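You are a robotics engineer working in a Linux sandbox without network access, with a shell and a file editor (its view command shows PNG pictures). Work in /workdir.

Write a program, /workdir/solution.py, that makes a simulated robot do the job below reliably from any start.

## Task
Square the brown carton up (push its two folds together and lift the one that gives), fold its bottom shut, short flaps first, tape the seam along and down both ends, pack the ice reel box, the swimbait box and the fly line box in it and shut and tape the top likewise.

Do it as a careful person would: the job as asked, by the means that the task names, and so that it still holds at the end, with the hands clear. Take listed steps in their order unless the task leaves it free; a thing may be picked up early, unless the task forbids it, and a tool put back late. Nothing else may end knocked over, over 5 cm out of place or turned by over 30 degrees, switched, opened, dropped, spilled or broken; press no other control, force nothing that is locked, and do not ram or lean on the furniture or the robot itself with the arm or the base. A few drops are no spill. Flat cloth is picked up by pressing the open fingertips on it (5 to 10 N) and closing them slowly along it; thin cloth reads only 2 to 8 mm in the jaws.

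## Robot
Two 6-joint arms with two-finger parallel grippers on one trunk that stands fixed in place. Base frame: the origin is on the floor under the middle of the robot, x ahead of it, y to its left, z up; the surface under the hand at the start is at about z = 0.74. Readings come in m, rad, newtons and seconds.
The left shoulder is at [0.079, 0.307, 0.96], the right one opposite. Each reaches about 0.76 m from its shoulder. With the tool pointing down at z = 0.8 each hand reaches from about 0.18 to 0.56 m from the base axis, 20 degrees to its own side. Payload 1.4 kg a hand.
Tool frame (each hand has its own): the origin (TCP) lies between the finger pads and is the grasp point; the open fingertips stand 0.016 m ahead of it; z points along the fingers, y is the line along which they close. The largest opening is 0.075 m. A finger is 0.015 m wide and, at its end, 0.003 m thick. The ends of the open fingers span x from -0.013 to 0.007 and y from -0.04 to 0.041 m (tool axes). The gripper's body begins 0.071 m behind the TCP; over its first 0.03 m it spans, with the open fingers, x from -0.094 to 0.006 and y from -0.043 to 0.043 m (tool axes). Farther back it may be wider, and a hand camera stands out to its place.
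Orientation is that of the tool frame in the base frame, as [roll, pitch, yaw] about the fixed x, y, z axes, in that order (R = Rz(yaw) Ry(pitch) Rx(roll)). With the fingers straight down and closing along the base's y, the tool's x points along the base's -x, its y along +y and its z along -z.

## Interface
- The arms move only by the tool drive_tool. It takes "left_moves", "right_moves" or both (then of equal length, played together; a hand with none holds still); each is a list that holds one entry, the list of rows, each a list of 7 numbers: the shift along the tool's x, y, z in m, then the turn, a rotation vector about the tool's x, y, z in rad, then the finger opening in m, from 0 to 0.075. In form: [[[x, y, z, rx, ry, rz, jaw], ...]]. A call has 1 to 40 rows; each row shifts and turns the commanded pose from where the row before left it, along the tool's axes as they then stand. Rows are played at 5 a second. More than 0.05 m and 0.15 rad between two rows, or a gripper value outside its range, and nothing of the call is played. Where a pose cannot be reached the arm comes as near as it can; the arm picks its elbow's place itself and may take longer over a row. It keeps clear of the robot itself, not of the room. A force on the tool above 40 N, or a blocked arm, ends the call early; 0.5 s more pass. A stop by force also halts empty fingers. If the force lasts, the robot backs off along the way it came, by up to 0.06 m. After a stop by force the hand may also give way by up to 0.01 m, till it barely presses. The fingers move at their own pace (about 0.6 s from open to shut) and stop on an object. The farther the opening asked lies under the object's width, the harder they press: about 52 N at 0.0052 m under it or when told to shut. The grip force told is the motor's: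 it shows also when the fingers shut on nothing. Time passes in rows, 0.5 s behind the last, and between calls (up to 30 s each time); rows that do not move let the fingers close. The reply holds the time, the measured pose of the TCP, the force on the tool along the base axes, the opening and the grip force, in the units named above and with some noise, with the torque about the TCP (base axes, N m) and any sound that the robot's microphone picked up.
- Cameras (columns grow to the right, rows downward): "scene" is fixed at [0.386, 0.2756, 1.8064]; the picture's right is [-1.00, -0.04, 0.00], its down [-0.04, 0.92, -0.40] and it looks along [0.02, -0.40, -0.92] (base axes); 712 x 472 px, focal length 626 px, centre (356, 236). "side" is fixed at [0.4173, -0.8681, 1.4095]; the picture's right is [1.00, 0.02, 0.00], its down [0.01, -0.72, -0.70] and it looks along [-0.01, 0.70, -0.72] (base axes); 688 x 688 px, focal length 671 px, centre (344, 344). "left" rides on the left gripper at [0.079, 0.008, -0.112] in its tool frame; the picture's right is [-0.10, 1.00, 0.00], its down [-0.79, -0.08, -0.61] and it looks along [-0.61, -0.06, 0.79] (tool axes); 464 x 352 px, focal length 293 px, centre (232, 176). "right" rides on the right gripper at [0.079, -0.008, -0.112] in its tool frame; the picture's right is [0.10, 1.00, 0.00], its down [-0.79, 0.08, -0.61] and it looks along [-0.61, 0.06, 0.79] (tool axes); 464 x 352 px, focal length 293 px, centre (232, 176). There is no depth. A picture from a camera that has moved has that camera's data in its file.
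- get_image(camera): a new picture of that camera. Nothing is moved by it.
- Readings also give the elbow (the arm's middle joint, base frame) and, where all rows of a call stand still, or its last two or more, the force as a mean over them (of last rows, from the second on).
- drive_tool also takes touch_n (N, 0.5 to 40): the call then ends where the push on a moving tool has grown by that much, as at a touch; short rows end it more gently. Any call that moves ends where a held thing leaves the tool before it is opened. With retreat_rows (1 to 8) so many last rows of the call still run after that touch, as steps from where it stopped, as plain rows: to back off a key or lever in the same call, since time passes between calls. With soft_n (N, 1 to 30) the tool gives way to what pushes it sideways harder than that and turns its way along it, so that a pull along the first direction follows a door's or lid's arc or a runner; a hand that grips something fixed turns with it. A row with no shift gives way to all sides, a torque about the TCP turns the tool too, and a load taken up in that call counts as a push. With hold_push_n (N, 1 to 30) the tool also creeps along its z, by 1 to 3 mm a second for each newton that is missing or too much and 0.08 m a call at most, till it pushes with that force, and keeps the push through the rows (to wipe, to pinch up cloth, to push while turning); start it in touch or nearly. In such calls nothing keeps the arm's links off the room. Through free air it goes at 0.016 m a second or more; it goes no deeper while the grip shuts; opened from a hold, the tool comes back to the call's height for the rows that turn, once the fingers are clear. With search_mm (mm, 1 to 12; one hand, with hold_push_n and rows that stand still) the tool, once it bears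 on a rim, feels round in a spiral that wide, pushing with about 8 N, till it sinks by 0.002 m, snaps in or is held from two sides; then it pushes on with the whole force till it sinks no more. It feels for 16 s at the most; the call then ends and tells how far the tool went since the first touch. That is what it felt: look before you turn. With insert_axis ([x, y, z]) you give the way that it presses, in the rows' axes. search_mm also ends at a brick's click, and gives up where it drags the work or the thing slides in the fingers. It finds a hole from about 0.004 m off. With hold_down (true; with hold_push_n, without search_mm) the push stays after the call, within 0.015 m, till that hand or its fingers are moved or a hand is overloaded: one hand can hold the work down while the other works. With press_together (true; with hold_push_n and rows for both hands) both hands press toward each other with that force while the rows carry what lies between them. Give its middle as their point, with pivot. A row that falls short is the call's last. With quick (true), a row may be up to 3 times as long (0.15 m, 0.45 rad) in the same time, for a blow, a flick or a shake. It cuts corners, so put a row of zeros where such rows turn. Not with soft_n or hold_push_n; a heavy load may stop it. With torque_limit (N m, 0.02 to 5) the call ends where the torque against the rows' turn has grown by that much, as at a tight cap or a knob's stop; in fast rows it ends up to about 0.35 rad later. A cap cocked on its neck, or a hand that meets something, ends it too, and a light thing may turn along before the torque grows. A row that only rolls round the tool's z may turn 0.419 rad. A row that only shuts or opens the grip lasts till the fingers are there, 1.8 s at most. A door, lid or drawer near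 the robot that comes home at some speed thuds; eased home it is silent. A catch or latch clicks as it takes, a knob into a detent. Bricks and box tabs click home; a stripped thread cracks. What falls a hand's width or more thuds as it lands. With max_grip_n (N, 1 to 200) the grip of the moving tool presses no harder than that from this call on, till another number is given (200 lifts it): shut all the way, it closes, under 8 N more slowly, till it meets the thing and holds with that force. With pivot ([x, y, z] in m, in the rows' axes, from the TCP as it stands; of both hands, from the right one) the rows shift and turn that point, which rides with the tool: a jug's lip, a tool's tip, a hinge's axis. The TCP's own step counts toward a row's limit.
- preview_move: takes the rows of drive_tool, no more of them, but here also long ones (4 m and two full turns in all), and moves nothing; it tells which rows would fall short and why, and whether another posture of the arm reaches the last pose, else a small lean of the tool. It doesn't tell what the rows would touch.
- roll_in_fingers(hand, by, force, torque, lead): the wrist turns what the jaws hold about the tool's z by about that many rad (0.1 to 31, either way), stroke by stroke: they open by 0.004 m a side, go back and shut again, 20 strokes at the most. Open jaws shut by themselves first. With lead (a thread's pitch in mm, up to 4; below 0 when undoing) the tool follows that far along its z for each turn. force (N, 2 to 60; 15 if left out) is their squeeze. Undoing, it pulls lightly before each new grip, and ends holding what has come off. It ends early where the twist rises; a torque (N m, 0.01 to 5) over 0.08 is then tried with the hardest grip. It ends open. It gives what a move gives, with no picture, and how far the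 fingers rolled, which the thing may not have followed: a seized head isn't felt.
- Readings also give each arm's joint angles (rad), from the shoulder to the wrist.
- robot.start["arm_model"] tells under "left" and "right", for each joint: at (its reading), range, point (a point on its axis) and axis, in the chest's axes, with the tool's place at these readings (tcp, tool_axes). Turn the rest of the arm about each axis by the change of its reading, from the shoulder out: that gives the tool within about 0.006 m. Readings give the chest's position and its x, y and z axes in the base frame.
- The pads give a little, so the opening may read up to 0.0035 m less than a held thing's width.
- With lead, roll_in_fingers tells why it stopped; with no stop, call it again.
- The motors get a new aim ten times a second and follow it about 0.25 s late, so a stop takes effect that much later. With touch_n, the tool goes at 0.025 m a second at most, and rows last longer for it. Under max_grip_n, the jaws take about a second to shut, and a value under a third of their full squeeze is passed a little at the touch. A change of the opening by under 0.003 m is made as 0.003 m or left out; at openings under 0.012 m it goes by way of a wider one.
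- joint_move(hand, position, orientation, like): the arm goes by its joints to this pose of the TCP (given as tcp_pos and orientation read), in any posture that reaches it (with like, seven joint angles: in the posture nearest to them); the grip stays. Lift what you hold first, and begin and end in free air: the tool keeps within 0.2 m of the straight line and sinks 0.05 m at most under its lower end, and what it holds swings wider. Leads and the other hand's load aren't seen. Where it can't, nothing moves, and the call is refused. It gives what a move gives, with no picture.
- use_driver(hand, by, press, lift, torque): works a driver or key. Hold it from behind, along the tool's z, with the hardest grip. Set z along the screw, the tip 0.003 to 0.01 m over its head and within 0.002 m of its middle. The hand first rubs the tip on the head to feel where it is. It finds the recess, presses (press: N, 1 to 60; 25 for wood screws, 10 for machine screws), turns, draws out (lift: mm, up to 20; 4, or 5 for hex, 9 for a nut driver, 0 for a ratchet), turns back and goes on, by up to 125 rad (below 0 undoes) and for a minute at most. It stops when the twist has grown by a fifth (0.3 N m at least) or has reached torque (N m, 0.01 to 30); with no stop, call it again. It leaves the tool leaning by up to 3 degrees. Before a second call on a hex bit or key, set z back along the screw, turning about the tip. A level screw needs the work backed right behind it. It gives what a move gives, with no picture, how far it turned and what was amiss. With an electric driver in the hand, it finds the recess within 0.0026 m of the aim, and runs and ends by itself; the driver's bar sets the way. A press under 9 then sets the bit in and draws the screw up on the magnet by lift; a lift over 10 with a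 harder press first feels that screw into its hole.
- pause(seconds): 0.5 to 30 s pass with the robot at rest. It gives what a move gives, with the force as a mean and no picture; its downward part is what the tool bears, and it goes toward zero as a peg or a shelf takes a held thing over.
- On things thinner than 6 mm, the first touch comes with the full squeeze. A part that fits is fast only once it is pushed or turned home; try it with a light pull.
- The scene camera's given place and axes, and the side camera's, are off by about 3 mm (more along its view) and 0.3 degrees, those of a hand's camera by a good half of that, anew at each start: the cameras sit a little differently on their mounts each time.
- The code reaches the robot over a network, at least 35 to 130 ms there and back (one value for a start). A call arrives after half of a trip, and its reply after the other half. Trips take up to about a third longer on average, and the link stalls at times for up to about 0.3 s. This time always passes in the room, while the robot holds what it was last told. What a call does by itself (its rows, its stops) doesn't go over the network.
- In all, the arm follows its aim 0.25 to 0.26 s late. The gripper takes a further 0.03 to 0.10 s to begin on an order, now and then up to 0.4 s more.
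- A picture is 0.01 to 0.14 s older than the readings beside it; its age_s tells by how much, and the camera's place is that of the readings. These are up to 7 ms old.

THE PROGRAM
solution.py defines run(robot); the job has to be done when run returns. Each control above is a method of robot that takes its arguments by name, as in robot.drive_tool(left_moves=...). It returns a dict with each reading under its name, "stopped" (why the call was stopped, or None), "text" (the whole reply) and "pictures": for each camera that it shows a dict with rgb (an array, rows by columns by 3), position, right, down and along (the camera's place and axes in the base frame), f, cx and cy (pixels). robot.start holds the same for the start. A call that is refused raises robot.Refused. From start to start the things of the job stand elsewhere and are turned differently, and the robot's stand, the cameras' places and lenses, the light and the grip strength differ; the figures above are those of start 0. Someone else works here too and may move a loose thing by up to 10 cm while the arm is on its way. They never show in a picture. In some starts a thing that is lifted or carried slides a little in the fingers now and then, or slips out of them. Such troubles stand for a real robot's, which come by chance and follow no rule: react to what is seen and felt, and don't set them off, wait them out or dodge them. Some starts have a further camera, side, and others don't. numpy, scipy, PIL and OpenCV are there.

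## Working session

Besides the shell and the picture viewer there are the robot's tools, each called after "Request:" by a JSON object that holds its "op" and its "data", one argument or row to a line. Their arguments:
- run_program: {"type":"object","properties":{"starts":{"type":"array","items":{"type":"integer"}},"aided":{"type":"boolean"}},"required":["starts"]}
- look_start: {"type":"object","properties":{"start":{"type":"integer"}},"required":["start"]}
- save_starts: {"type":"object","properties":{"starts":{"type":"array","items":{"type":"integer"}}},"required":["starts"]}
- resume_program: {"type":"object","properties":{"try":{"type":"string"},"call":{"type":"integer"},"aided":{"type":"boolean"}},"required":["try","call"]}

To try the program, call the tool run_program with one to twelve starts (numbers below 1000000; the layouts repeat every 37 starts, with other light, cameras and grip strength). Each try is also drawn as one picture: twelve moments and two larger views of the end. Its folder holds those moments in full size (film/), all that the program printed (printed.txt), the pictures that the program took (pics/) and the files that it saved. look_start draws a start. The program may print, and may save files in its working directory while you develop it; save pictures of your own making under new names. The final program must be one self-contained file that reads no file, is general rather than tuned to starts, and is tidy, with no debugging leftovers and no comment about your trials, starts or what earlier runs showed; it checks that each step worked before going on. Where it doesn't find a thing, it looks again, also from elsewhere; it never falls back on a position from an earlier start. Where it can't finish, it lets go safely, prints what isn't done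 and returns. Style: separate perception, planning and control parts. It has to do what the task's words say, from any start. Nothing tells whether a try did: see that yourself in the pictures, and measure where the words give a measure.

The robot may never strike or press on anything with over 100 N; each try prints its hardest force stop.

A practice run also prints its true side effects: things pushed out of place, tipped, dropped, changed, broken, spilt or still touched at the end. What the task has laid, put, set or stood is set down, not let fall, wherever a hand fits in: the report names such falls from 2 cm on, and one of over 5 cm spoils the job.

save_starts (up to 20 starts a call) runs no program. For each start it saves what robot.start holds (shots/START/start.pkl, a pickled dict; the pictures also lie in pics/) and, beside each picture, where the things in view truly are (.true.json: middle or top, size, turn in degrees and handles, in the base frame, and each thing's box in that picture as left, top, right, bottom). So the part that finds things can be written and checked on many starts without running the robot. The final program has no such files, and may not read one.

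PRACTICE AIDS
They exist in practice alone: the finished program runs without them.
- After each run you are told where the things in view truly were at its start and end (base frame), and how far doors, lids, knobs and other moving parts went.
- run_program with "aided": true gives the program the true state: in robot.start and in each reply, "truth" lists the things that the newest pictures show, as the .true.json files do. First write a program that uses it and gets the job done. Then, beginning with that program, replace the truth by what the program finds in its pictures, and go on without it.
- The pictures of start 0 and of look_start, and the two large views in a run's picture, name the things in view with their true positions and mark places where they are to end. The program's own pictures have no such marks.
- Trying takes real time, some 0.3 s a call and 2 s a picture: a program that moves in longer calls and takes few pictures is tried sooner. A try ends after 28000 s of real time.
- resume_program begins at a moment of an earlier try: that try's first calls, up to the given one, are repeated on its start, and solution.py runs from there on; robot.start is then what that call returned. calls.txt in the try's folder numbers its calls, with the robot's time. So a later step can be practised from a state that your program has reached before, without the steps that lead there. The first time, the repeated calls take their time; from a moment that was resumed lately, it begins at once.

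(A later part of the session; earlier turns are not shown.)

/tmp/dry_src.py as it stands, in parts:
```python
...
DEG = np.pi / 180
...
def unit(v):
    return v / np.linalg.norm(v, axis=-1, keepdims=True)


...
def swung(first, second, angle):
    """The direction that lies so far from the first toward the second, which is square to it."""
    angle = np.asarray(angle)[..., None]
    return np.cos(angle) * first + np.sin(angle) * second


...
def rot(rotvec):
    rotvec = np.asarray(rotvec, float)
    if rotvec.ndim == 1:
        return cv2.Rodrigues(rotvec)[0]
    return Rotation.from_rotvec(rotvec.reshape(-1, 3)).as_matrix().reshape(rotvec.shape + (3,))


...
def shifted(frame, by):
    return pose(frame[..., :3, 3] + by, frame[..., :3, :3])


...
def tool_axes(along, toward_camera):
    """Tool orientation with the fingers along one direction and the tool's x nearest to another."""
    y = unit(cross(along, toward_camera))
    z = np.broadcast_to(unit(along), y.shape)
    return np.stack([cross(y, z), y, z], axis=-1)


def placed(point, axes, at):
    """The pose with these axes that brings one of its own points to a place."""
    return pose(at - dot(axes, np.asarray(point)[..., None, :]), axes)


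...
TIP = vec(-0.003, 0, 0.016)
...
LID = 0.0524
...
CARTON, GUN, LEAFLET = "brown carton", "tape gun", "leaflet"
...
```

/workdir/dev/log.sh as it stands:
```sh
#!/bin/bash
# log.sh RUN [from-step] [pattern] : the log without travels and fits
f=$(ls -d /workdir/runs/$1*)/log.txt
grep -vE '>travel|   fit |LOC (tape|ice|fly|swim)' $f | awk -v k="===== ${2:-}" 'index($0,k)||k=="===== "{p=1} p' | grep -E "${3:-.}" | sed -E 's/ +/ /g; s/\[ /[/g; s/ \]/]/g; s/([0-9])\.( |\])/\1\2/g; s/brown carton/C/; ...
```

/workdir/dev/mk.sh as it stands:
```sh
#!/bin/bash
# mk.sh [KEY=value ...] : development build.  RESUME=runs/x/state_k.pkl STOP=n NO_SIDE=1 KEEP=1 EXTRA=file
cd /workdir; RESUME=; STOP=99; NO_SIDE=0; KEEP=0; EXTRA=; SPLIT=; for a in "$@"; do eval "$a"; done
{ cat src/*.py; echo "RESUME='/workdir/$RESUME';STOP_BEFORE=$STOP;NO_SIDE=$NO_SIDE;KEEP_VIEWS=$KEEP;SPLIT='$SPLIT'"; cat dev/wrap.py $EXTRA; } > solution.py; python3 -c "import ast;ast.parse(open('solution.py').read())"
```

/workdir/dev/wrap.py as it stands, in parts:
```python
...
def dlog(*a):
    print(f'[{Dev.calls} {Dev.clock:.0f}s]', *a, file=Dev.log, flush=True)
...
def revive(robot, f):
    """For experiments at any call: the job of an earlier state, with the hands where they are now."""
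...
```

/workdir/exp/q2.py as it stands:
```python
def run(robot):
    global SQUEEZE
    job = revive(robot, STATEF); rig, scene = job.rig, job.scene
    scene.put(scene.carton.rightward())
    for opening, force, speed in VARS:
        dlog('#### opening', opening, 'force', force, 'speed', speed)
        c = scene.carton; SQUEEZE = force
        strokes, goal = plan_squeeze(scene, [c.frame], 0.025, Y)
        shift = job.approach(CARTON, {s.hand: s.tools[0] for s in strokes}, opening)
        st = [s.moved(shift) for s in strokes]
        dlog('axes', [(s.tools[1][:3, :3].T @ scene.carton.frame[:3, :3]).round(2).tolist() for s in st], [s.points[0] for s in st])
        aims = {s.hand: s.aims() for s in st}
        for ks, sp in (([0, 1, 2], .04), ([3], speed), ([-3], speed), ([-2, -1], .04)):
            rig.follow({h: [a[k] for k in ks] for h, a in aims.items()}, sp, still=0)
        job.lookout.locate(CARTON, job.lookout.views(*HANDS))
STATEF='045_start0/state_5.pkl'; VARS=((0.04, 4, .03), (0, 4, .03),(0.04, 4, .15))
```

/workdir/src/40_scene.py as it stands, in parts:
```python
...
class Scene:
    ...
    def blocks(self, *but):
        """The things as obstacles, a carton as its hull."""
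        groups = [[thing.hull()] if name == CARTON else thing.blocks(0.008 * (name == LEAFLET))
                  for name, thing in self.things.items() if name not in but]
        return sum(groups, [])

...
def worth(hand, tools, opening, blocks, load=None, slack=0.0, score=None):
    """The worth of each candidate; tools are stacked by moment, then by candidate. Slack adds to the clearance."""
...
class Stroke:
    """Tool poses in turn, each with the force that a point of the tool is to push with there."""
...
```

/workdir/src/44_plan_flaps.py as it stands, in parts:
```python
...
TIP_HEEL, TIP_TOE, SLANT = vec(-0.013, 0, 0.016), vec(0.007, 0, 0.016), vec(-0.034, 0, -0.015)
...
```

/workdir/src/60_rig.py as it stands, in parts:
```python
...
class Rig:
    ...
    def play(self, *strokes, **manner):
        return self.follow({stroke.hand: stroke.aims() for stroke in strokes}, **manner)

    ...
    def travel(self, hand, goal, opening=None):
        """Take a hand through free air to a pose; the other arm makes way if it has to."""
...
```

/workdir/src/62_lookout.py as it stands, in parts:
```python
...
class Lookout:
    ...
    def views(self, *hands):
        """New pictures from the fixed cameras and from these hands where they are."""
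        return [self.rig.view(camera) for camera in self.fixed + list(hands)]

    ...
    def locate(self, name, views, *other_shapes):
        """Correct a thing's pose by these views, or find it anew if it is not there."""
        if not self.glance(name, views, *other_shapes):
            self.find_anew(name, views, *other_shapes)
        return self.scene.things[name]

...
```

```bash
cd /workdir && W=330 dev/log.sh 060_start0 | grep -v "find C\|LOC" | sed 's/ b .* @/ @/' | head -50
```

```text
[0 224s] #### opening 0.04 force 4 speed 0.03
[6 236s] axes [[[-0.56, -0.77, 0.32], [-0.5, 0.0, -0.87], [0.66, -0.64, -0.38]], [[0.56, 0.77, 0.32], [0.5, -0.0, -0.87], [-0.66, 0.64, -0.38]]] [array([.007, 0 , .016]), array([.007, 0 , .016])]
[7 239s] run:2810 | l[.449 -.176 .871] e[3 0 -1] 0.5d F[-3 1 1] g40 | r[.311 -.295 .873] e[-4 -1 0] 0.8d F[-1 0 -1] g40 w76 @.432,-.172,.866 y126 t90
[8 241s] run:2810 | l[.449 -.176 .893] e[3 1 -5] 0.6d F[1 0 -1] g40 | r[.312 -.295 .896] e[-3 -1 -2] 1.0d F[0 0 -1] g40 w76 @.432,-.172,.866 y126 t90
[9 242s] run:2810 | l[.448 -.176 .874] e[2 1 1] 0.5d F[-1 1 1] g40 | r[.312 -.296 .873] e[-3 -2 0] 0.8d F[-1 -1 0] g40 w76 @.432,-.172,.866 y126 t90
[10 244s] run:2810 | l[.479 -.159 0.87] e[2 0 -1] 0.6d F[-3 2 0] g40 | r[.289 -0.31 0.87] e[0 -3 -1] 0.7d F[0 0 0] g40 w76 @.432,-.172,.866 y126 t90
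[14 244s] #### opening 0 force 4 speed 0.03
[20 247s] axes [[[-0.62, -0.77, 0.17], [-0.26, 0.0, -0.97], [0.74, -0.64, -0.2]], [[0.56, 0.77, 0.32], [0.5, -0.0, -0.87], [-0.66, 0.64, -0.38]]] [array([.007, 0 , .016]), array([.007, 0 , .016])]
[21 250s] run:2810 | l[.447 -.173 .865] e[2 2 -4] 0.8d F[2 -1 -1] g0 | r[.312 -.296 .872] e[-4 -2 -1] 1.0d F[0 0 -1] g0 w76 @.432,-.172,.866 y126 t90
[22 251s] run:2810 | l[.448 -.174 .891] e[3 1 -4] 0.6d F[2 -1 -1] g0 | r[.313 -.296 .897] e[-3 -2 -2] 1.0d F[0 0 -1] g0 w76 @.432,-.172,.866 y126 t90
[23 253s] run:2810 | l[.447 -.174 .869] e[2 1 -1] 0.6d F[0 2 1] g0 | r[.312 -.296 .873] e[-4 -2 0] 0.7d F[0 2 0] g0 w76 @.432,-.172,.866 y126 t90
[24 255s] run:2810 | l[.478 -.157 .869] e[2 1 0] 0.7d F[-1 1 1] g0 | r[0.29 -.311 .871] e[0 -2 0] 1.0d F[1 0 0] g0 w76 @.432,-.172,.866 y126 t90
[28 255s] #### opening 0.04 force 4 speed 0.15
[34 257s] axes [[[-0.62, -0.77, 0.17], [-0.26, -0.0, -0.97], [0.74, -0.64, -0.2]], [[0.56, 0.77, 0.32], [0.5, -0.0, -0.87], [-0.66, 0.64, -0.38]]] [array([.007, 0 , .016]), array([.007, 0 , .016])]
[35 260s] run:2810 | l[.448 -.173 .866] e[3 2 -4] 0.6d F[0 1 -1] g40 | r[.312 -.295 .873] e[-3 -2 0] 0.7d F[0 0 0] g40 w76 @.432,-.172,.866 y126 t90
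[36 261s] run:2810 | l[.447 -.174 .892] e[2 1 -3] 0.6d F[2 -1 -1] g40 f1:fbf+2 | r[.313 -.295 .896] e[-2 -2 -2] 0.9d F[0 0 -1] g40 w76 @.432,-.172,.866 y126 t90
[37 262s] run:2810 | l[.447 -.175 0.87] e[2 1 0] 0.5d F[-2 2 1] g40 | r[.312 -.295 .874] e[-3 -1 1] 0.7d F[0 0 0] g40 w76 @.432,-.172,.866 y126 t90
[38 263s] run:2810 | l[.478 -.158 0.87] e[2 1 1] 0.6d F[-2 2 0] g40 | r[.288 -0.31 0.87] e[-1 -2 -1] 0.7d F[0 0 -1] g40 w76 @.432,-.172,.866 y126 t90
```

```bash
cd /workdir && sed -i "s/^STATEF.*/STATEF='045_start7\/state_5.pkl'; VARS=((0.04, 10, .03), (0, 10, .03),(0.04, 10, .15))/" exp/q2.py && dev/mk.sh EXTRA=exp/q2.py
```

```text
(no output)
```

Request:
{"op": "resume_program", "data": {
  "try": "045_start7",
  "call": 135,
  "aided": true
}}

```text
start 7: the program crashed; ended at 249 s after 0 calls; force stops 0; side effects: none; picture: runs/061_start7/film.png
truly, at the start (base frame, m): ice reel box middle [0.281, 0.12, 0.76], turned 81.0 degrees; brown carton inside top [0.281, -0.25, 0.818], turned -47.0 degrees; swimbait box middle [0.391, 0.06, 0.755], turned -91.0 degrees; fly line box middle [0.483, 0.015, 0.757], turned 31.0 degrees; brown carton back wall middle [0.416, -0.329, 0.751], turned to 178.0 degrees (shut 90.0, open 0.0); brown carton back bottom flap middle [0.351, -0.39, 0.751], turned to 0.0 degrees (shut 90.0, open 0.0); brown carton right wall middle [0.44, -0.355, 0.744], turned to 2.0 degrees (shut 90.0, open 0.0); brown carton right bottom flap middle [0.378, -0.413, 0.744], turned to -0.0 degrees (shut 90.0, open 0.0); brown carton back top flap middle [0.481, -0.268, 0.751], turned to 0.0 degrees (shut 90.0, open 0.0); brown carton front bottom flap middle [0.249, -0.28, 0.742], turned to 0.0 degrees (shut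 90.0, open 0.0); brown carton left wall middle [0.29, -0.194, 0.748], turned to 2.0 degrees (shut 90.0, open 0.0); brown carton right top flap middle [0.502, -0.296, 0.744], turned to -0.0 degrees (shut 90.0, open 0.0); brown carton left bottom flap middle [0.228, -0.252, 0.748], turned to 0.0 degrees (shut 90.0, open 0.0); brown carton front top flap middle [0.378, -0.159, 0.742], turned to 0.0 degrees (shut 90.0, open 0.0); brown carton left top flap middle [0.352, -0.136, 0.748], turned to 0.0 degrees (shut 90.0, open 0.0); red tape gun middle [0.364, -0.596, 0.769], turned 10.0 degrees
truly, at the end (base frame, m): brown carton middle [0.436, -0.17, 0.866], turned 107.0 degrees; ice reel box middle [0.322, 0.246, 0.76], turned -158.0 degrees; brown carton inside top [0.362, -0.193, 0.911], turned 107.0 degrees; swimbait box middle [0.447, 0.243, 0.755], turned -92.0 degrees; fly line box middle [0.546, 0.218, 0.757], turned 91.0 degrees; brown carton back bottom flap middle [0.286, -0.206, 0.955], turned to -0.2 degrees (shut 90.0, open 0.0); brown carton left bottom flap middle [0.394, -0.294, 0.951], turned to 1.2 degrees (shut 90.0, open 0.0); brown carton back wall middle [0.286, -0.206, 0.866], turned to 94.0 degrees (shut 90.0, open 0.0); brown carton left wall middle [0.394, -0.295, 0.866], turned to 86.0 degrees (shut 90.0, open 0.0); brown carton front bottom flap middle [0.436, -0.17, 0.955], turned to 0.3 degrees (shut 90.0, open 0.0); brown carton right bottom flap middle [0.328, -0.081, 0.951], turned to 0.0 degrees (shut 90.0, open 0.0); brown carton back top flap middle [0.286, -0.206, 0.778], turned to 0.0 degrees (shut 90.0, open 0.0); brown carton left top flap middle [0.394, -0.295, 0.782], turned to -0.0 degrees (shut 90.0, open 0.0); brown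 carton right wall middle [0.328, -0.081, 0.866], turned to 86.0 degrees (shut 90.0, open 0.0); brown carton front top flap middle [0.436, -0.17, 0.778], turned to 0.0 degrees (shut 90.0, open 0.0); brown carton right top flap middle [0.328, -0.081, 0.782], turned to 0.0 degrees (shut 90.0, open 0.0)
truly, parts that move: brown carton back wall turns from 90 (shut) to 0 (open) degrees: 178 at the start, 94 to 178 on the way, 94 at the end; brown carton back bottom flap turns from 90 (shut) to 0 (open) degrees: 0 at the start, -0.2 to 0 on the way, -0.2 at the end; brown carton right wall turns from 90 (shut) to 0 (open) degrees: 2 at the start, 2 to 86 on the way, 86 at the end; brown carton right bottom flap turns from 90 (shut) to 0 (open) degrees: -0 at the start, -0 to -0 on the way, 0 at the end; brown carton back top flap turns from 90 (shut) to 0 (open) degrees: 0 at the start, 0 to 0 on the way, 0 at the end; brown carton front bottom flap turns from 90 (shut) to 0 (open) degrees: 0 at the start, 0 to 0.3 on the way, 0.3 at the end; brown carton left wall turns from 90 (shut) to 0 (open) degrees: 2 at the start, 2 to 86 on the way, 86 at the end; brown carton right top flap turns from 90 (shut) to 0 (open) degrees: -0 at the start, -0 to -0 on the way, 0 at the end
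Traceback (most recent call last):
  File "solution.py", line 2804, in run
    strokes, goal = plan_squeeze(scene, [c.frame], 0.025, Y)
                    ~~~~~~~~~~~~^^^^^^^^^^^^^^^^^^^^^^^^^^^^
  File "solution.py", line 1531, in plan_squeeze
    score, way, picks = plans[best(vec(0, *[plan[0] for plan in plans]), "take the carton between them") - 1]
                              ~~~~^^^^^^^^^^^^^^^^^^^^^^^^^^^^^^^^^^^^^^^^^^^^^^^^^^^^^^^^^^^^^^^^^^^^^^
  File "solution.py", line 1058, in best
    raise Mishap("the arms find no way to " + what)
<run_path>.Mishap: the arms find no way to take the carton between them
```

```bash
cd /workdir && W=330 dev/log.sh 061_start7 | grep -v "find C\|LOC" | sed 's/ b .* @/ @/' | head -50
```

```text
[0 249s] #### opening 0.04 force 10 speed 0.03
```

```bash
cd /workdir && sed -i "s/^STATEF.*/STATEF='045_start0\/state_5.pkl'; VARS=((0.04, 10, .03), (0, 10, .03),(0.04, 10, .15))/" exp/q2.py && dev/mk.sh EXTRA=exp/q2.py
```

```text
(no output)
```

Request:
{"op": "resume_program", "data": {
  "try": "045_start0",
  "call": 124,
  "aided": true
}}

```text
start 0: the program ran to its end; ended at 274 s after 43 calls; force stops 0; side effects: none; picture: runs/062_start0/film.png
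truly, at the start (base frame, m): brown carton middle [0.421, -0.241, 0.742], turned -97.0 degrees; ice reel box middle [0.646, 0.127, 0.76], turned -164.0 degrees; brown carton inside top [0.376, -0.236, 0.818], turned -97.0 degrees; swimbait box middle [0.503, 0.061, 0.755], turned -95.0 degrees; fly line box middle [0.344, -0.005, 0.757], turned 53.0 degrees; brown carton front bottom flap middle [0.332, -0.231, 0.742], turned to 0.0 degrees (shut 90.0, open 0.0); brown carton left bottom flap middle [0.34, -0.196, 0.748], turned to 0.0 degrees (shut 90.0, open 0.0); brown carton back bottom flap middle [0.315, -0.38, 0.751], turned to 0.0 degrees (shut 90.0, open 0.0); brown carton left wall middle [0.425, -0.206, 0.748], turned to 2.0 degrees (shut 90.0, open 0.0); brown carton right bottom flap middle [0.314, -0.415, 0.744], turned to -0.0 degrees (shut 90.0, open 0.0); brown carton back wall middle [0.403, -0.39, 0.751], turned to 178.0 degrees (shut 90.0, open 0.0); brown carton right wall middle [0.399, -0.425, 0.744], turned to 2.0 degrees (shut 90.0, open 0.0); brown carton left top flap middle [0.509, -0.216, 0.748], turned to 0.0 degrees (shut 90.0, open 0.0); brown carton front top flap middle [0.509, -0.252, 0.742], turned to 0.0 degrees (shut 90.0, open 0.0); brown carton back top flap middle [0.491, -0.401, 0.751], turned to 0.0 degrees (shut 90.0, open 0.0); brown carton right top flap middle [0.483, -0.435, 0.744], turned to -0.0 degrees (shut 90.0, open 0.0)
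truly, at the end (base frame, m): brown carton middle [0.429, -0.204, 0.866], turned 128.0 degrees; ice reel box middle [0.646, 0.127, 0.76], turned -164.0 degrees; brown carton inside top [0.369, -0.252, 0.911], turned 128.0 degrees; swimbait box middle [0.445, 0.225, 0.755], turned -36.0 degrees; fly line box middle [0.314, 0.25, 0.757], turned 82.0 degrees; brown carton front bottom flap middle [0.429, -0.205, 0.955], turned to 0.0 degrees (shut 90.0, open 0.0); brown carton back wall middle [0.281, -0.245, 0.866], turned to 113.3 degrees (shut 90.0, open 0.0); brown carton front top flap middle [0.429, -0.205, 0.778], turned to 0.4 degrees (shut 90.0, open 0.0); brown carton left wall middle [0.423, -0.313, 0.866], turned to 66.7 degrees (shut 90.0, open 0.0); brown carton back top flap middle [0.281, -0.245, 0.778], turned to -0.2 degrees (shut 90.0, open 0.0); brown carton back bottom flap middle [0.281, -0.245, 0.955], turned to -0.4 degrees (shut 90.0, open 0.0); brown carton left top flap middle [0.423, -0.313, 0.782], turned to 0.0 degrees (shut 90.0, open 0.0); brown carton left bottom flap middle [0.423, -0.312, 0.951], turned to 1.4 degrees (shut 90.0, open 0.0); brown carton right wall middle [0.287, -0.136, 0.866], turned to 66.7 degrees (shut 90.0, open 0.0); brown carton right bottom flap middle [0.287, -0.136, 0.951], turned to 0.0 degrees (shut 90.0, open 0.0); brown carton right top flap middle [0.287, -0.136, 0.782], turned to 0.1 degrees (shut 90.0, open 0.0)
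truly, parts that move: brown carton front bottom flap turns from 90 (shut) to 0 (open) degrees: 0 at the start, 0 to 0 on the way, 0 at the end; brown carton left bottom flap turns from 90 (shut) to 0 (open) degrees: 0 at the start, 0 to 1.4 on the way, 1.4 at the end; brown carton back bottom flap turns from 90 (shut) to 0 (open) degrees: 0 at the start, -0.4 to 0 on the way, -0.4 at the end; brown carton left wall turns from 90 (shut) to 0 (open) degrees: 2 at the start, 2 to 76 on the way, 66.7 at the end; brown carton right bottom flap turns from 90 (shut) to 0 (open) degrees: -0 at the start, -0 to -0 on the way, 0 at the end; brown carton back wall turns from 90 (shut) to 0 (open) degrees: 178 at the start, 104 to 178 on the way, 113.3 at the end; brown carton right wall turns from 90 (shut) to 0 (open) degrees: 2 at the start, 2 to 76 on the way, 66.7 at the end; brown carton left top flap turns from 90 (shut) to 0 (open) degrees: 0 at the start, 0 to 0 on the way, 0 at the end
```

```bash
cd /workdir && W=330 dev/log.sh 062_start0 | grep -v "find C\|LOC" | sed 's/ b .* @/ @/' | head -50
```

```text
[0 224s] #### opening 0.04 force 10 speed 0.03
[6 236s] axes [[[-0.56, -0.77, 0.32], [-0.5, 0.0, -0.87], [0.66, -0.64, -0.38]], [[0.56, 0.77, 0.32], [0.5, -0.0, -0.87], [-0.66, 0.64, -0.38]]] [array([.007, 0 , .016]), array([.007, 0 , .016])]
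[7 239s] run:2810 | l[.436 -0.18 .872] e[5 1 -4] 1.2d F[3 -1 0] g40 | r[.317 -.297 .875] e[-5 -1 -2] 1.2d F[-1 0 -1] g40 f1:bw-1 w66 @.434,-.195,.866 y128 t90
[8 241s] run:2810 | l[.436 -.181 .895] e[5 1 -6] 1.1d F[0 1 -1] g40 | r[.318 -.297 .899] e[-4 -1 -3] 1.2d F[0 -1 -1] g40 f1:bbf+1 f1:bw-2 w64 @.435,-.197,.867 y128 t90
[9 242s] run:2810 | l[.435 -0.18 .874] e[4 1 -2] 1.1d F[0 2 0] g40 | r[.318 -.297 .877] e[-4 -2 -1] 0.9d F[-1 -2 1] g40 f1:bw-2 w64 @.436,-.198,.866 y128 t90
[10 245s] run:2810 | l[.478 -0.16 .871] e[2 0 0] 0.6d F[-2 1 1] g40 | r[.289 -0.31 0.87] e[0 -3 -1] 0.9d F[-1 0 0] g40 w65 @.435,-.198,.866 y128 t90
[14 245s] #### opening 0 force 10 speed 0.03
[21 254s] axes [[[-0.64, -0.77, 0.0], [0.0, 0.0, -1.0], [0.77, -0.64, 0.0]], [[-0.54, -0.64, -0.54], [-0.71, 0.0, 0.71], [-0.45, 0.77, -0.45]]] [array([.007, 0 , .016]), array([-.013, 0 , .016])]
[22 257s] run:2810 | l[.452 -.212 .864] e[5 2 -2] 1.2d F[0 1 0] g0 | r[.344 -.329 .875] e[-2 0 -1] 0.9d F[-1 0 0] g0 f0:lw-2 f0:bw-4 w60 @.430,-.201,.867 y133 t90
[23 258s] run:2810 | l[.451 -.213 .887] e[4 2 -4] 1.0d F[1 1 -2] g0 | r[.345 -.329 .898] e[-2 -1 -3] 0.9d F[0 -1 -1] g0 f0:lw-2 f0:bw-3 w58 @.427,-.202,.884 y136 t95
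[24 260s] run:2810 | l[.451 -.213 .867] e[4 1 1] 0.8d F[-1 2 0] g0 | r[.345 -.329 .876] e[-1 0 0] 0.9d F[0 1 0] g0 f0:lw-2 f0:bw-3 w58 @.426,-.202,.866 y135 t90
[25 262s] run:2810 | l[.497 -.191 .867] e[2 1 1] 0.5d F[0 0 -1] g0 | r[.313 -.348 .868] e[2 1 1] 0.7d F[0 2 0] g0 w66 @.429,-.195,.866 y132 t90
[29 262s] #### opening 0.04 force 10 speed 0.15
[35 266s] axes [[[-0.62, -0.77, 0.17], [-0.26, 0.0, -0.97], [0.74, -0.64, -0.2]], [[-0.2, -0.64, -0.74], [-0.97, 0.0, 0.26], [-0.17, 0.77, -0.62]]] [array([.007, 0 , .016]), array([-.013, 0 , .016])]
[36 270s] run:2810 | l[.445 -.217 .868] e[7 1 -3] 1.5d F[2 0 -1] g40 | r[0.34 -.336 .877] e[-2 -1 -2] 0.9d F[-1 -1 0] g40 f11:bbf+2 f0:bw-5 w60 @.430,-.213,.866 y130 t90
[37 271s] run:2810 | l[.445 -.216 .892] e[6 2 -4] 1.5d F[4 -1 -1] g40 f1:fbf+1 | r[.341 -.337 .902] e[-1 -3 -2] 0.8d F[-1 -1 -1] g40 f2:bbf+0 f0:bw-5 w60 @.430,-.213,.866 y130 t90
[38 272s] run:2810 | l[.444 -.217 .871] e[5 1 0] 1.3d F[1 2 1] g40 | r[.341 -.337 .879] e[-1 -2 0] 0.9d F[0 -2 1] g40 f11:bbf+1 f0:bw-5 w59 @.431,-.215,.866 y130 t90
[39 274s] run:2810 | l[.487 -.193 0.87] e[1 0 1] 0.6d F[-1 1 0] g40 | r[0.31 -.357 .868] e[1 2 1] 1.0d F[-1 1 0] g40 w67 @.429,-.204,.866 y128 t90
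```

```bash
cd /workdir && sed -i "s/^STATEF.*/STATEF='054_start7\/state_7.pkl'; VARS=((0.04, 8, .03), (0, 8, .03),(0.04, 8, .15))/" exp/q2.py && ls runs/05[345]*/state* && dev/mk.sh EXTRA=exp/q2.py
```

```text
runs/053_start7/state_6.key
runs/053_start7/state_6.pkl
runs/053_start7/state_7.key
runs/053_start7/state_7.pkl
runs/053_start7/state_8.key
runs/053_start7/state_8.pkl
runs/054_start7/state_7.key
runs/054_start7/state_7.pkl
runs/054_start7/state_8.key
runs/054_start7/state_8.pkl
runs/055_start7/state_7.key
runs/055_start7/state_7.pkl
runs/055_start7/state_8.key
runs/055_start7/state_8.pkl
```

Request:
{"op": "resume_program", "data": {
  "try": "053_start7",
  "call": 287,
  "aided": true
}}

```text
start 7: the program ran to its end; ended at 566 s after 45 calls; force stops 0; side effects: none; picture: runs/063_start7/film.png
truly, at the start (base frame, m): ice reel box middle [0.281, 0.12, 0.76], turned 81.0 degrees; brown carton inside top [0.281, -0.25, 0.818], turned -47.0 degrees; swimbait box middle [0.391, 0.06, 0.755], turned -91.0 degrees; fly line box middle [0.483, 0.015, 0.757], turned 31.0 degrees; brown carton back wall middle [0.416, -0.329, 0.751], turned to 178.0 degrees (shut 90.0, open 0.0); brown carton back bottom flap middle [0.351, -0.39, 0.751], turned to 0.0 degrees (shut 90.0, open 0.0); brown carton right wall middle [0.44, -0.355, 0.744], turned to 2.0 degrees (shut 90.0, open 0.0); brown carton right bottom flap middle [0.378, -0.413, 0.744], turned to -0.0 degrees (shut 90.0, open 0.0); brown carton back top flap middle [0.481, -0.268, 0.751], turned to 0.0 degrees (shut 90.0, open 0.0); brown carton front bottom flap middle [0.249, -0.28, 0.742], turned to 0.0 degrees (shut 90.0, open 0.0); brown carton left wall middle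 [0.29, -0.194, 0.748], turned to 2.0 degrees (shut 90.0, open 0.0); brown carton right top flap middle [0.502, -0.296, 0.744], turned to -0.0 degrees (shut 90.0, open 0.0); brown carton left bottom flap middle [0.228, -0.252, 0.748], turned to 0.0 degrees (shut 90.0, open 0.0); brown carton front top flap middle [0.378, -0.159, 0.742], turned to 0.0 degrees (shut 90.0, open 0.0); brown carton left top flap middle [0.352, -0.136, 0.748], turned to 0.0 degrees (shut 90.0, open 0.0); red tape gun middle [0.364, -0.596, 0.769], turned 10.0 degrees
truly, at the end (base frame, m): brown carton middle [0.453, -0.155, 0.866], turned 143.0 degrees; ice reel box middle [0.322, 0.246, 0.76], turned -158.0 degrees; swimbait box middle [0.447, 0.243, 0.755], turned -92.0 degrees; fly line box middle [0.546, 0.218, 0.757], turned 91.0 degrees; brown carton back wall middle [0.355, -0.273, 0.866], turned to 92.6 degrees (shut 90.0, open 0.0); brown carton front bottom flap middle [0.435, -0.178, 0.941], turned to 51.2 degrees (shut 90.0, open 0.0); brown carton back top flap middle [0.355, -0.273, 0.778], turned to 0.8 degrees (shut 90.0, open 0.0); brown carton back bottom flap middle [0.372, -0.251, 0.943], turned to 46.3 degrees (shut 90.0, open 0.0); brown carton front top flap middle [0.452, -0.155, 0.778], turned to 0.9 degrees (shut 90.0, open 0.0); brown carton left bottom flap middle [0.464, -0.257, 0.913], turned to 90.2 degrees (shut 90.0, open 0.0); brown carton right bottom flap middle [0.344, -0.171, 0.914], turned to 89.5 degrees (shut 90.0, open 0.0); brown carton right wall middle [0.315, -0.147, 0.866], turned to 87.4 degrees (shut 90.0, open 0.0); brown carton left wall middle [0.493, -0.281, 0.866], turned to 87.4 degrees (shut 90.0, open 0.0); brown carton right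 top flap middle [0.315, -0.146, 0.782], turned to 0.0 degrees (shut 90.0, open 0.0); brown carton left top flap middle [0.493, -0.281, 0.782], turned to -0.0 degrees (shut 90.0, open 0.0); carton leaflet middle [0.7, -0.201, 0.873], turned -80.0 degrees
truly, parts that move: brown carton back wall turns from 90 (shut) to 0 (open) degrees: 178 at the start, 92.6 to 178 on the way, 92.6 at the end; brown carton back bottom flap turns from 90 (shut) to 0 (open) degrees: 0 at the start, 0 to 46.4 on the way, 46.3 at the end; brown carton right wall turns from 90 (shut) to 0 (open) degrees: 2 at the start, 2 to 87.4 on the way, 87.4 at the end; brown carton right bottom flap turns from 90 (shut) to 0 (open) degrees: -0 at the start, -0 to 89.5 on the way, 89.5 at the end; brown carton back top flap turns from 90 (shut) to 0 (open) degrees: 0 at the start, 0 to 0.9 on the way, 0.8 at the end; brown carton front bottom flap turns from 90 (shut) to 0 (open) degrees: 0 at the start, 0 to 51.2 on the way, 51.2 at the end; brown carton left wall turns from 90 (shut) to 0 (open) degrees: 2 at the start, 2 to 87.4 on the way, 87.4 at the end; brown carton right top flap turns from 90 (shut) to 0 (open) degrees: -0 at the start, -0 to -0 on the way, 0 at the end
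```

```bash
cd /workdir && W=330 dev/log.sh 063_start7 | grep -v "find C\|LOC" | sed 's/ b .* @/ @/' | head -50
```

```text
[0 528s] #### opening 0.04 force 8 speed 0.03
[7 534s] axes [[[-0.45, -0.77, 0.45], [-0.71, -0.0, -0.71], [0.54, -0.64, -0.54]], [[-0.2, -0.64, -0.74], [-0.97, -0.0, 0.26], [-0.17, 0.77, -0.62]]] [array([.007, 0 , .016]), array([-.013, 0 , .016])]
[8 537s] run:2810 | l[.459 -0.13 .871] e[14 6 -7] 3.8d F[6 4 -2] g40 | r[.354 -.279 .868] e[-10 -3 -8] 3.9d F[-4 -6 0] g40 f0:bw-5 f8:bbf+2 w87 @.457,-.148,.868 y143 t90
[9 539s] run:2810 | l[0.46 -.131 .895] e[14 5 -9] 3.8d F[4 5 -1] g40 | r[.353 -.279 .893] e[-10 -4 -8] 3.9d F[-4 -6 -1] g40 f0:bw-5 f2:bbf0 w87 @.457,-.148,.868 y143 t90
[10 540s] run:2810 | l[.459 -0.13 .874] e[13 5 -4] 3.7d F[4 6 1] g40 | r[.353 -.279 .869] e[-11 -3 -7] 4.0d F[-5 -6 0] g40 f0:bw-5 f8:bbf+3 w87 @.456,-.148,.868 y143 t91
[11 542s] run:2810 | l[.482 -.107 .872] e[3 0 0] 1.0d F[-1 1 0] g40 | r[.336 -.301 .866] e[-2 4 -1] 0.3d F[1 0 0] g40 w87 @.457,-.149,.866 y143 t90
[15 542s] #### opening 0 force 8 speed 0.03
[21 546s] axes [[[-0.54, -0.64, 0.54], [-0.71, -0.0, -0.71], [0.45, -0.77, -0.45]], [[-0.2, -0.64, -0.74], [-0.97, -0.0, 0.26], [-0.17, 0.77, -0.62]]] [array([.007, 0 , .016]), array([-.013, 0 , .016])]
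[22 549s] run:2810 | l[.459 -.131 .869] e[12 4 -6] 3.0d F[3 6 1] g0 | r[.354 -.282 .869] e[-10 -4 -8] 3.7d F[-4 -6 -1] g0 f2:bw-4 w87 @.456,-.150,.866 y143 t90
[23 550s] run:2810 | l[.459 -.131 .892] e[11 4 -8] 3.0d F[5 6 -1] g0 | r[.354 -.282 .893] e[-10 -4 -8] 3.8d F[-4 -6 -1] g0 f2:bw-4 f2:bbf+3 w87 @.456,-.150,.866 y143 t90
[24 552s] run:2810 | l[.459 -.131 0.87] e[11 4 -5] 3.0d F[4 5 1] g0 | r[.354 -.282 0.87] e[-10 -3 -6] 3.7d F[-4 -6 0] g0 f2:bw-4 w87 @.456,-.150,.866 y143 t90
[25 554s] run:2810 | l[.481 -.107 .869] e[3 0 -2] 0.9d F[-3 1 1] g0 | r[.336 -.304 .866] e[-3 4 -1] 0.5d F[0 1 0] g0 w87 @.456,-.150,.866 y143 t90
[29 554s] #### opening 0.04 force 8 speed 0.15
[37 559s] axes [[[-0.54, -0.64, 0.54], [-0.71, -0.0, -0.71], [0.45, -0.77, -0.45]], [[-0.2, -0.64, -0.74], [-0.97, -0.0, 0.26], [-0.17, 0.77, -0.62]]] [array([.007, 0 , .016]), array([-.013, 0 , .016])]
[38 562s] run:2810 | l[.456 -.136 .872] e[9 3 -3] 2.3d F[3 5 0] g40 | r[.351 -.286 .871] e[-8 -7 -6] 3.6d F[-3 -5 -1] g40 f2:bw-4 w87 @.453,-.154,.868 y143 t90
[39 563s] run:2810 | l[.456 -.135 .895] e[8 4 -5] 2.3d F[3 6 -1] g40 | r[.351 -.286 .894] e[-8 -7 -8] 3.7d F[-5 -5 -1] g40 f2:bw-5 f2:bbf0 w87 @.453,-.154,.868 y143 t90
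[40 564s] run:2810 | l[.457 -.137 .875] e[10 2 0] 2.2d F[5 5 1] g40 | r[0.35 -.286 .871] e[-9 -7 -5] 3.9d F[-4 -6 0] g40 f2:bw-4 f5:bbf+3 w87 @.453,-.154,.868 y143 t90
[41 566s] run:2810 | l[.479 -.112 .873] e[1 -1 2] 0.2d F[-3 1 1] g40 | r[.333 -.309 .867] e[0 -1 0] 0.1d F[0 0 0] g40 w87 @.453,-.155,.866 y143 t90
```

```bash
cd /workdir && cat > exp/q3.py <<'EOF'
def run(robot):
    job = revive(robot, '057_start7/state_8.pkl'); rig, scene = job.rig, job.scene
    sign = 1
    for name, opening, tilt, about, push in (('flat', 0, 0, X, 6), ('y+30', 0, 30, Y, 6), ('y-30', 0, -30, Y, 6), ('x30', 0, 30, X, 6), ('open y+30', .04, 30, Y, 6), ('open flat', .04, 0, Y, 6), ('y+10', 0, 10, Y, 6), ('y+30 light', 0, 30, Y, 2.5)):
        c = job.lookout.locate(CARTON, job.lookout.views('right'))
        top = c.frame[:3, 3] + LID * Z
        base_axes = tool_axes(-Z + 0 * swung(X, Y, np.arange(0, 360, 10) * DEG), swung(X, Y, np.arange(0, 360, 10) * DEG)) @ rot(tilt * DEG * about)
        pts = np.where(base_axes[:, 2:, 0] > 0.01, TIP_HEEL, np.where(base_axes[:, 2:, 0] < -0.01, TIP_TOE, TIP))
        way = sign * 0.03 * c.frame[:3, 0]; sign = -sign
        tools = [placed(pts, base_axes, p) for p in (top + .03 * Z, top, top + way)]
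        sc = worth('right', tools, opening, scene.blocks(CARTON)); k = sc.argmax()
        dlog('####', name, f'{sc[k]:.2f}', 'point', pts[k], 'way', way)
        if sc[k] < .02: continue
        h, a, b = (t[k] for t in tools)
        rig.travel('right', h, opening)
        rig.play(Stroke('right', [a, a], [0 * Z, -push * Z], pts[k]), speed=.04, still=1)
        rig.play(Stroke('right', [b], [-push * Z + .38 * push * unit(way)], pts[k]), speed=.03, still=1)
        rig.play(Stroke('right', [b, shifted(b, .03 * Z)]), speed=.06)
EOF
dev/mk.sh EXTRA=exp/q3.py
```

```text
(no output)
```

Request:
{"op": "resume_program", "data": {
  "try": "055_start7",
  "call": 367,
  "aided": true
}}

```text
start 7: the program ran to its end; ended at 764 s after 57 calls; force stops 0; side effects: none; picture: runs/064_start7/film.png
truly, at the start (base frame, m): ice reel box middle [0.281, 0.12, 0.76], turned 81.0 degrees; brown carton inside top [0.281, -0.25, 0.818], turned -47.0 degrees; swimbait box middle [0.391, 0.06, 0.755], turned -91.0 degrees; fly line box middle [0.483, 0.015, 0.757], turned 31.0 degrees; brown carton back wall middle [0.416, -0.329, 0.751], turned to 178.0 degrees (shut 90.0, open 0.0); brown carton back bottom flap middle [0.351, -0.39, 0.751], turned to 0.0 degrees (shut 90.0, open 0.0); brown carton right wall middle [0.44, -0.355, 0.744], turned to 2.0 degrees (shut 90.0, open 0.0); brown carton right bottom flap middle [0.378, -0.413, 0.744], turned to -0.0 degrees (shut 90.0, open 0.0); brown carton back top flap middle [0.481, -0.268, 0.751], turned to 0.0 degrees (shut 90.0, open 0.0); brown carton front bottom flap middle [0.249, -0.28, 0.742], turned to 0.0 degrees (shut 90.0, open 0.0); brown carton left wall middle [0.29, -0.194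, 0.748], turned to 2.0 degrees (shut 90.0, open 0.0); brown carton right top flap middle [0.502, -0.296, 0.744], turned to -0.0 degrees (shut 90.0, open 0.0); brown carton left bottom flap middle [0.228, -0.252, 0.748], turned to 0.0 degrees (shut 90.0, open 0.0); brown carton front top flap middle [0.378, -0.159, 0.742], turned to 0.0 degrees (shut 90.0, open 0.0); brown carton left top flap middle [0.352, -0.136, 0.748], turned to 0.0 degrees (shut 90.0, open 0.0); red tape gun middle [0.364, -0.596, 0.769], turned 10.0 degrees
truly, at the end (base frame, m): brown carton middle [0.432, -0.09, 0.866], turned 146.0 degrees; ice reel box middle [0.322, 0.246, 0.76], turned -158.0 degrees; brown carton inside top [0.389, -0.154, 0.911], turned 146.0 degrees; fly line box middle [0.546, 0.218, 0.757], turned 91.0 degrees; brown carton right bottom flap middle [0.324, -0.113, 0.913], turned to 90.0 degrees (shut 90.0, open 0.0); brown carton back bottom flap middle [0.362, -0.183, 0.917], turned to 90.3 degrees (shut 90.0, open 0.0); brown carton front bottom flap middle [0.411, -0.122, 0.917], turned to 90.3 degrees (shut 90.0, open 0.0); brown carton left bottom flap middle [0.449, -0.192, 0.913], turned to 90.0 degrees (shut 90.0, open 0.0); brown carton right wall middle [0.293, -0.091, 0.866], turned to 87.4 degrees (shut 90.0, open 0.0); brown carton back wall middle [0.341, -0.215, 0.866], turned to 92.6 degrees (shut 90.0, open 0.0); brown carton left wall middle [0.48, -0.214, 0.866], turned to 87.4 degrees (shut 90.0, open 0.0); brown carton right top flap middle [0.293, -0.09, 0.782], turned to 0.0 degrees (shut 90.0, open 0.0); brown carton back top flap middle [0.342, -0.214, 0.778], turned to 0.5 degrees (shut 90.0, open 0.0); brown carton front top flap middle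 [0.431, -0.091, 0.778], turned to 1.1 degrees (shut 90.0, open 0.0); brown carton left top flap middle [0.48, -0.214, 0.782], turned to -0.0 degrees (shut 90.0, open 0.0); carton leaflet middle [0.7, -0.201, 0.873], turned -80.0 degrees
truly, parts that move: brown carton back wall turns from 90 (shut) to 0 (open) degrees: 178 at the start, 92.6 to 178 on the way, 92.6 at the end; brown carton back bottom flap turns from 90 (shut) to 0 (open) degrees: 0 at the start, 0 to 90.3 on the way, 90.3 at the end; brown carton right wall turns from 90 (shut) to 0 (open) degrees: 2 at the start, 2 to 87.4 on the way, 87.4 at the end; brown carton right bottom flap turns from 90 (shut) to 0 (open) degrees: -0 at the start, -0 to 90 on the way, 90 at the end; brown carton back top flap turns from 90 (shut) to 0 (open) degrees: 0 at the start, 0 to 0.5 on the way, 0.5 at the end; brown carton front bottom flap turns from 90 (shut) to 0 (open) degrees: 0 at the start, 0 to 90.3 on the way, 90.3 at the end; brown carton left wall turns from 90 (shut) to 0 (open) degrees: 2 at the start, 2 to 87.4 on the way, 87.4 at the end; brown carton right top flap turns from 90 (shut) to 0 (open) degrees: -0 at the start, -0 to -0 on the way, 0 at the end
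```

```bash
cd /workdir && W=330 dev/log.sh 064_start7 | grep -v "find C\|LOC" | sed 's/ w87.* @/ @/' | head -50
```

```text
[3 678s] #### flat 0.21 point [-.003 0 .016] way [.024 -.017 0]
[5 684s] run:2812 | r[.405 -.169 .933] e[0 1 3] 0.9d F[-1 0 1] g0 f0:bbf-1 f1:fbf-2 @.454,-.112,.866 y145 t90
[6 686s] run:2813 | r[.436 -.188 .932] e[-2 3 2] 1.0d F[-1 0 0] g0 f0:bbf-3 f1:fbf-3 f0:lbf+3 @.460,-.116,.866 y145 t90
[7 687s] run:2814 | r[.431 -.184 .966] e[0 0 0] 0.5d F[2 0 0] g0 @.460,-.116,.866 y145 t90
[10 687s] #### y+30 0.28 point [-.013 0 .016] way [-.025 .017 0]
[12 697s] run:2812 | r[.412 -.169 .934] e[1 1 5] 0.9d F[-1 -1 3] g0 f0:bbf+1 f0:fbf-4 @.460,-.116,.866 y145 t90
[13 699s] run:2813 | r[.387 -.152 .934] e[5 -1 7] 2.1d F[1 -2 2] g0 f0:bbf+0 f0:fbf-4 @.438,-.099,.866 y145 t90
[14 700s] run:2814 | r[.391 -.155 0.97] e[-1 1 0] 0.7d F[0 -1 -1] g0 @.438,-.099,.866 y145 t90
[17 700s] #### y-30 0.40 point [.007 0 .016] way [.025 -.017 0]
[19 707s] run:2812 | r[.383 -.157 .934] e[3 1 4] 1.4d F[1 1 3] g0 f1:bbf+0 f1:fbf+0 @.438,-.099,.866 y145 t90
[20 710s] run:2813 | r[0.41 -.176 .934] e[-2 2 2] 0.6d F[-2 0 0] g0 f1:bbf+0 f1:fbf+0 @.455,-.111,.866 y145 t90
[21 711s] run:2814 | r[.415 -.171 .968] e[1 1 1] 0.7d F[1 0 -2] g0 @.455,-.111,.866 y145 t90
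[24 711s] #### x30 0.40 point [-.003 0 .016] way [-.025 .017 0]
[26 717s] run:2812 | r[.395 -0.17 .931] e[4 0 7] 2.1d F[1 1 4] g0 f1:bbf-3 f0:fbf-3 @.455,-.111,.866 y145 t90
[27 719s] run:2813 | r[.373 -.152 .931] e[10 -2 10] 3.7d F[2 -1 4] g0 f1:bbf-3 f0:fbf-3 @.434,-.095,.866 y145 t90
[28 720s] run:2814 | r[.376 -.153 .964] e[1 1 1] 0.5d F[0 0 0] g0 @.434,-.095,.866 y145 t90
[31 720s] #### open y+30 0.27 point [-.013 0 .016] way [.025 -.017 0]
[33 729s] run:2812 | r[.387 -.155 .934] e[1 2 5] 1.4d F[1 -1 3] g40 f0:bbf-3 f0:fbf-3 @.434,-.095,.866 y145 t90
[34 731s] run:2813 | r[.416 -.173 .934] e[-2 4 5] 1.5d F[0 0 3] g40 f0:bbf-4 f0:fbf-4 @.453,-.106,.866 y146 t90
[35 732s] run:2814 | r[.413 -.166 0.97] e[1 1 0] 0.6d F[1 0 -1] g40 @.453,-.106,.866 y146 t90
[38 732s] #### open flat 0.20 point [-.003 0 .016] way [-.025 .017 0]
[40 743s] run:2812 | r[.408 -.165 .933] e[0 0 3] 0.9d F[-1 0 1] g40 f1:bbf-1 f1:fbf-1 @.453,-.106,.866 y146 t90
[41 745s] run:2813 | r[.383 -.146 .933] e[7 -1 4] 2.0d F[3 -1 3] g40 f1:bbf-2 f1:fbf-2 @.432,-.090,.866 y146 t90
[42 746s] run:2814 | r[.388 -.148 .965] e[1 1 0] 0.7d F[0 -1 -1] g40 @.432,-.090,.866 y146 t90
[45 746s] #### y+10 0.23 point [-.013 0 .016] way [.025 -.016 0]
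[47 750s] run:2812 | r[0.39 -.154 .935] e[1 0 4] 0.9d F[0 -1 1] g0 f0:bbf-1 f0:fbf-1 @.432,-.090,.866 y146 t90
[48 752s] run:2813 | r[0.42 -.171 .935] e[-1 1 2] 0.7d F[1 1 0] g0 f0:bbf+1 f0:fbf-1 @.432,-.090,.866 y146 t90
[49 754s] run:2814 | r[.419 -0.17 .968] e[0 2 0] 0.6d F[0 0 0] g0 @.432,-.090,.866 y146 t90
[52 754s] #### y+30 light 0.27 point [-.013 0 .016] way [-.025 .016 0]
[55 761s] run:2812 | r[.386 -0.15 0.94] e[-1 -1 4] 0.8d F[-1 -1 0] g0 f0:bbf+2 f0:fbf+2 @.432,-.090,.866 y146 t90
[56 763s] run:2813 | r[.362 -.132 .937] e[1 0 3] 0.9d F[1 0 0] g0 f0:bbf+0 f0:fbf-1 @.432,-.090,.866 y146 t90
[57 764s] run:2814 | r[.363 -.134 0.97] e[-1 0 0] 0.7d F[0 -1 -1] g0 @.432,-.090,.866 y146 t90
```

```bash
cd /workdir && sed -i "s/^STATEF.*/STATEF='057_start7\/state_8.pkl'; VARS=((0, 2, .03), (0, 3.5, .03),(0, 5, .03),(0.04, 3.5, .03),(0.04, 5, .03))/" exp/q2.py && dev/mk.sh EXTRA=exp/q2.py
```

```text
(no output)
```

Request:
{"op": "resume_program", "data": {
  "try": "055_start7",
  "call": 367,
  "aided": true
}}

```text
start 7: the program ran to its end; ended at 737 s after 70 calls; force stops 0; side effects: none; picture: runs/065_start7/film.png
truly, at the start (base frame, m): ice reel box middle [0.281, 0.12, 0.76], turned 81.0 degrees; brown carton inside top [0.281, -0.25, 0.818], turned -47.0 degrees; swimbait box middle [0.391, 0.06, 0.755], turned -91.0 degrees; fly line box middle [0.483, 0.015, 0.757], turned 31.0 degrees; brown carton back wall middle [0.416, -0.329, 0.751], turned to 178.0 degrees (shut 90.0, open 0.0); brown carton back bottom flap middle [0.351, -0.39, 0.751], turned to 0.0 degrees (shut 90.0, open 0.0); brown carton right wall middle [0.44, -0.355, 0.744], turned to 2.0 degrees (shut 90.0, open 0.0); brown carton right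 bottom flap middle [0.378, -0.413, 0.744], turned to -0.0 degrees (shut 90.0, open 0.0); brown carton back top flap middle [0.481, -0.268, 0.751], turned to 0.0 degrees (shut 90.0, open 0.0); brown carton front bottom flap middle [0.249, -0.28, 0.742], turned to 0.0 degrees (shut 90.0, open 0.0); brown carton left wall middle [0.29, -0.194, 0.748], turned to 2.0 degrees (shut 90.0, open 0.0); brown carton right top flap middle [0.502, -0.296, 0.744], turned to -0.0 degrees (shut 90.0, open 0.0); brown carton left bottom flap middle [0.228, -0.252, 0.748], turned to 0.0 degrees (shut 90.0, open 0.0); brown carton front top flap middle [0.378, -0.159, 0.742], turned to 0.0 degrees (shut 90.0, open 0.0); brown carton left top flap middle [0.352, -0.136, 0.748], turned to 0.0 degrees (shut 90.0, open 0.0); red tape gun middle [0.364, -0.596, 0.769], turned 10.0 degrees
truly, at the end (base frame, m): brown carton middle [0.446, -0.125, 0.866], turned 144.0 degrees; ice reel box middle [0.322, 0.246, 0.76], turned -158.0 degrees; brown carton inside top [0.402, -0.188, 0.911], turned 144.0 degrees; swimbait box middle [0.447, 0.243, 0.755], turned -92.0 degrees; fly line box middle [0.546, 0.218, 0.757], turned 91.0 degrees; brown carton back wall middle [0.352, -0.246, 0.866], turned to 92.6 degrees (shut 90.0, open 0.0); brown carton front bottom flap middle [0.424, -0.156, 0.917], turned to 90.3 degrees (shut 90.0, open 0.0); brown carton back bottom flap middle [0.374, -0.215, 0.917], turned to 90.2 degrees (shut 90.0, open 0.0); brown carton back top flap middle [0.352, -0.246, 0.778], turned to 0.5 degrees (shut 90.0, open 0.0); brown carton front top flap middle [0.446, -0.126, 0.778], turned to 1.0 degrees (shut 90.0, open 0.0); brown carton right bottom flap middle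 [0.338, -0.144, 0.913], turned to 90.0 degrees (shut 90.0, open 0.0); brown carton left bottom flap middle [0.46, -0.227, 0.913], turned to 90.2 degrees (shut 90.0, open 0.0); brown carton right wall middle [0.308, -0.121, 0.866], turned to 87.4 degrees (shut 90.0, open 0.0); brown carton left wall middle [0.49, -0.251, 0.866], turned to 87.4 degrees (shut 90.0, open 0.0); brown carton right top flap middle [0.308, -0.12, 0.782], turned to 0.0 degrees (shut 90.0, open 0.0); brown carton left top flap middle [0.49, -0.251, 0.782], turned to -0.0 degrees (shut 90.0, open 0.0)
truly, parts that move: brown carton back wall turns from 90 (shut) to 0 (open) degrees: 178 at the start, 92.6 to 178 on the way, 92.6 at the end; brown carton back bottom flap turns from 90 (shut) to 0 (open) degrees: 0 at the start, 0 to 90.3 on the way, 90.2 at the end; brown carton right wall turns from 90 (shut) to 0 (open) degrees: 2 at the start, 2 to 87.4 on the way, 87.4 at the end; brown carton right bottom flap turns from 90 (shut) to 0 (open) degrees: -0 at the start, -0 to 90 on the way, 90 at the end; brown carton back top flap turns from 90 (shut) to 0 (open) degrees: 0 at the start, 0 to 0.5 on the way, 0.5 at the end; brown carton front bottom flap turns from 90 (shut) to 0 (open) degrees: 0 at the start, 0 to 90.3 on the way, 90.3 at the end; brown carton left wall turns from 90 (shut) to 0 (open) degrees: 2 at the start, 2 to 87.4 on the way, 87.4 at the end; brown carton right top flap turns from 90 (shut) to 0 (open) degrees: -0 at the start, -0 to -0 on the way, 0 at the end
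```

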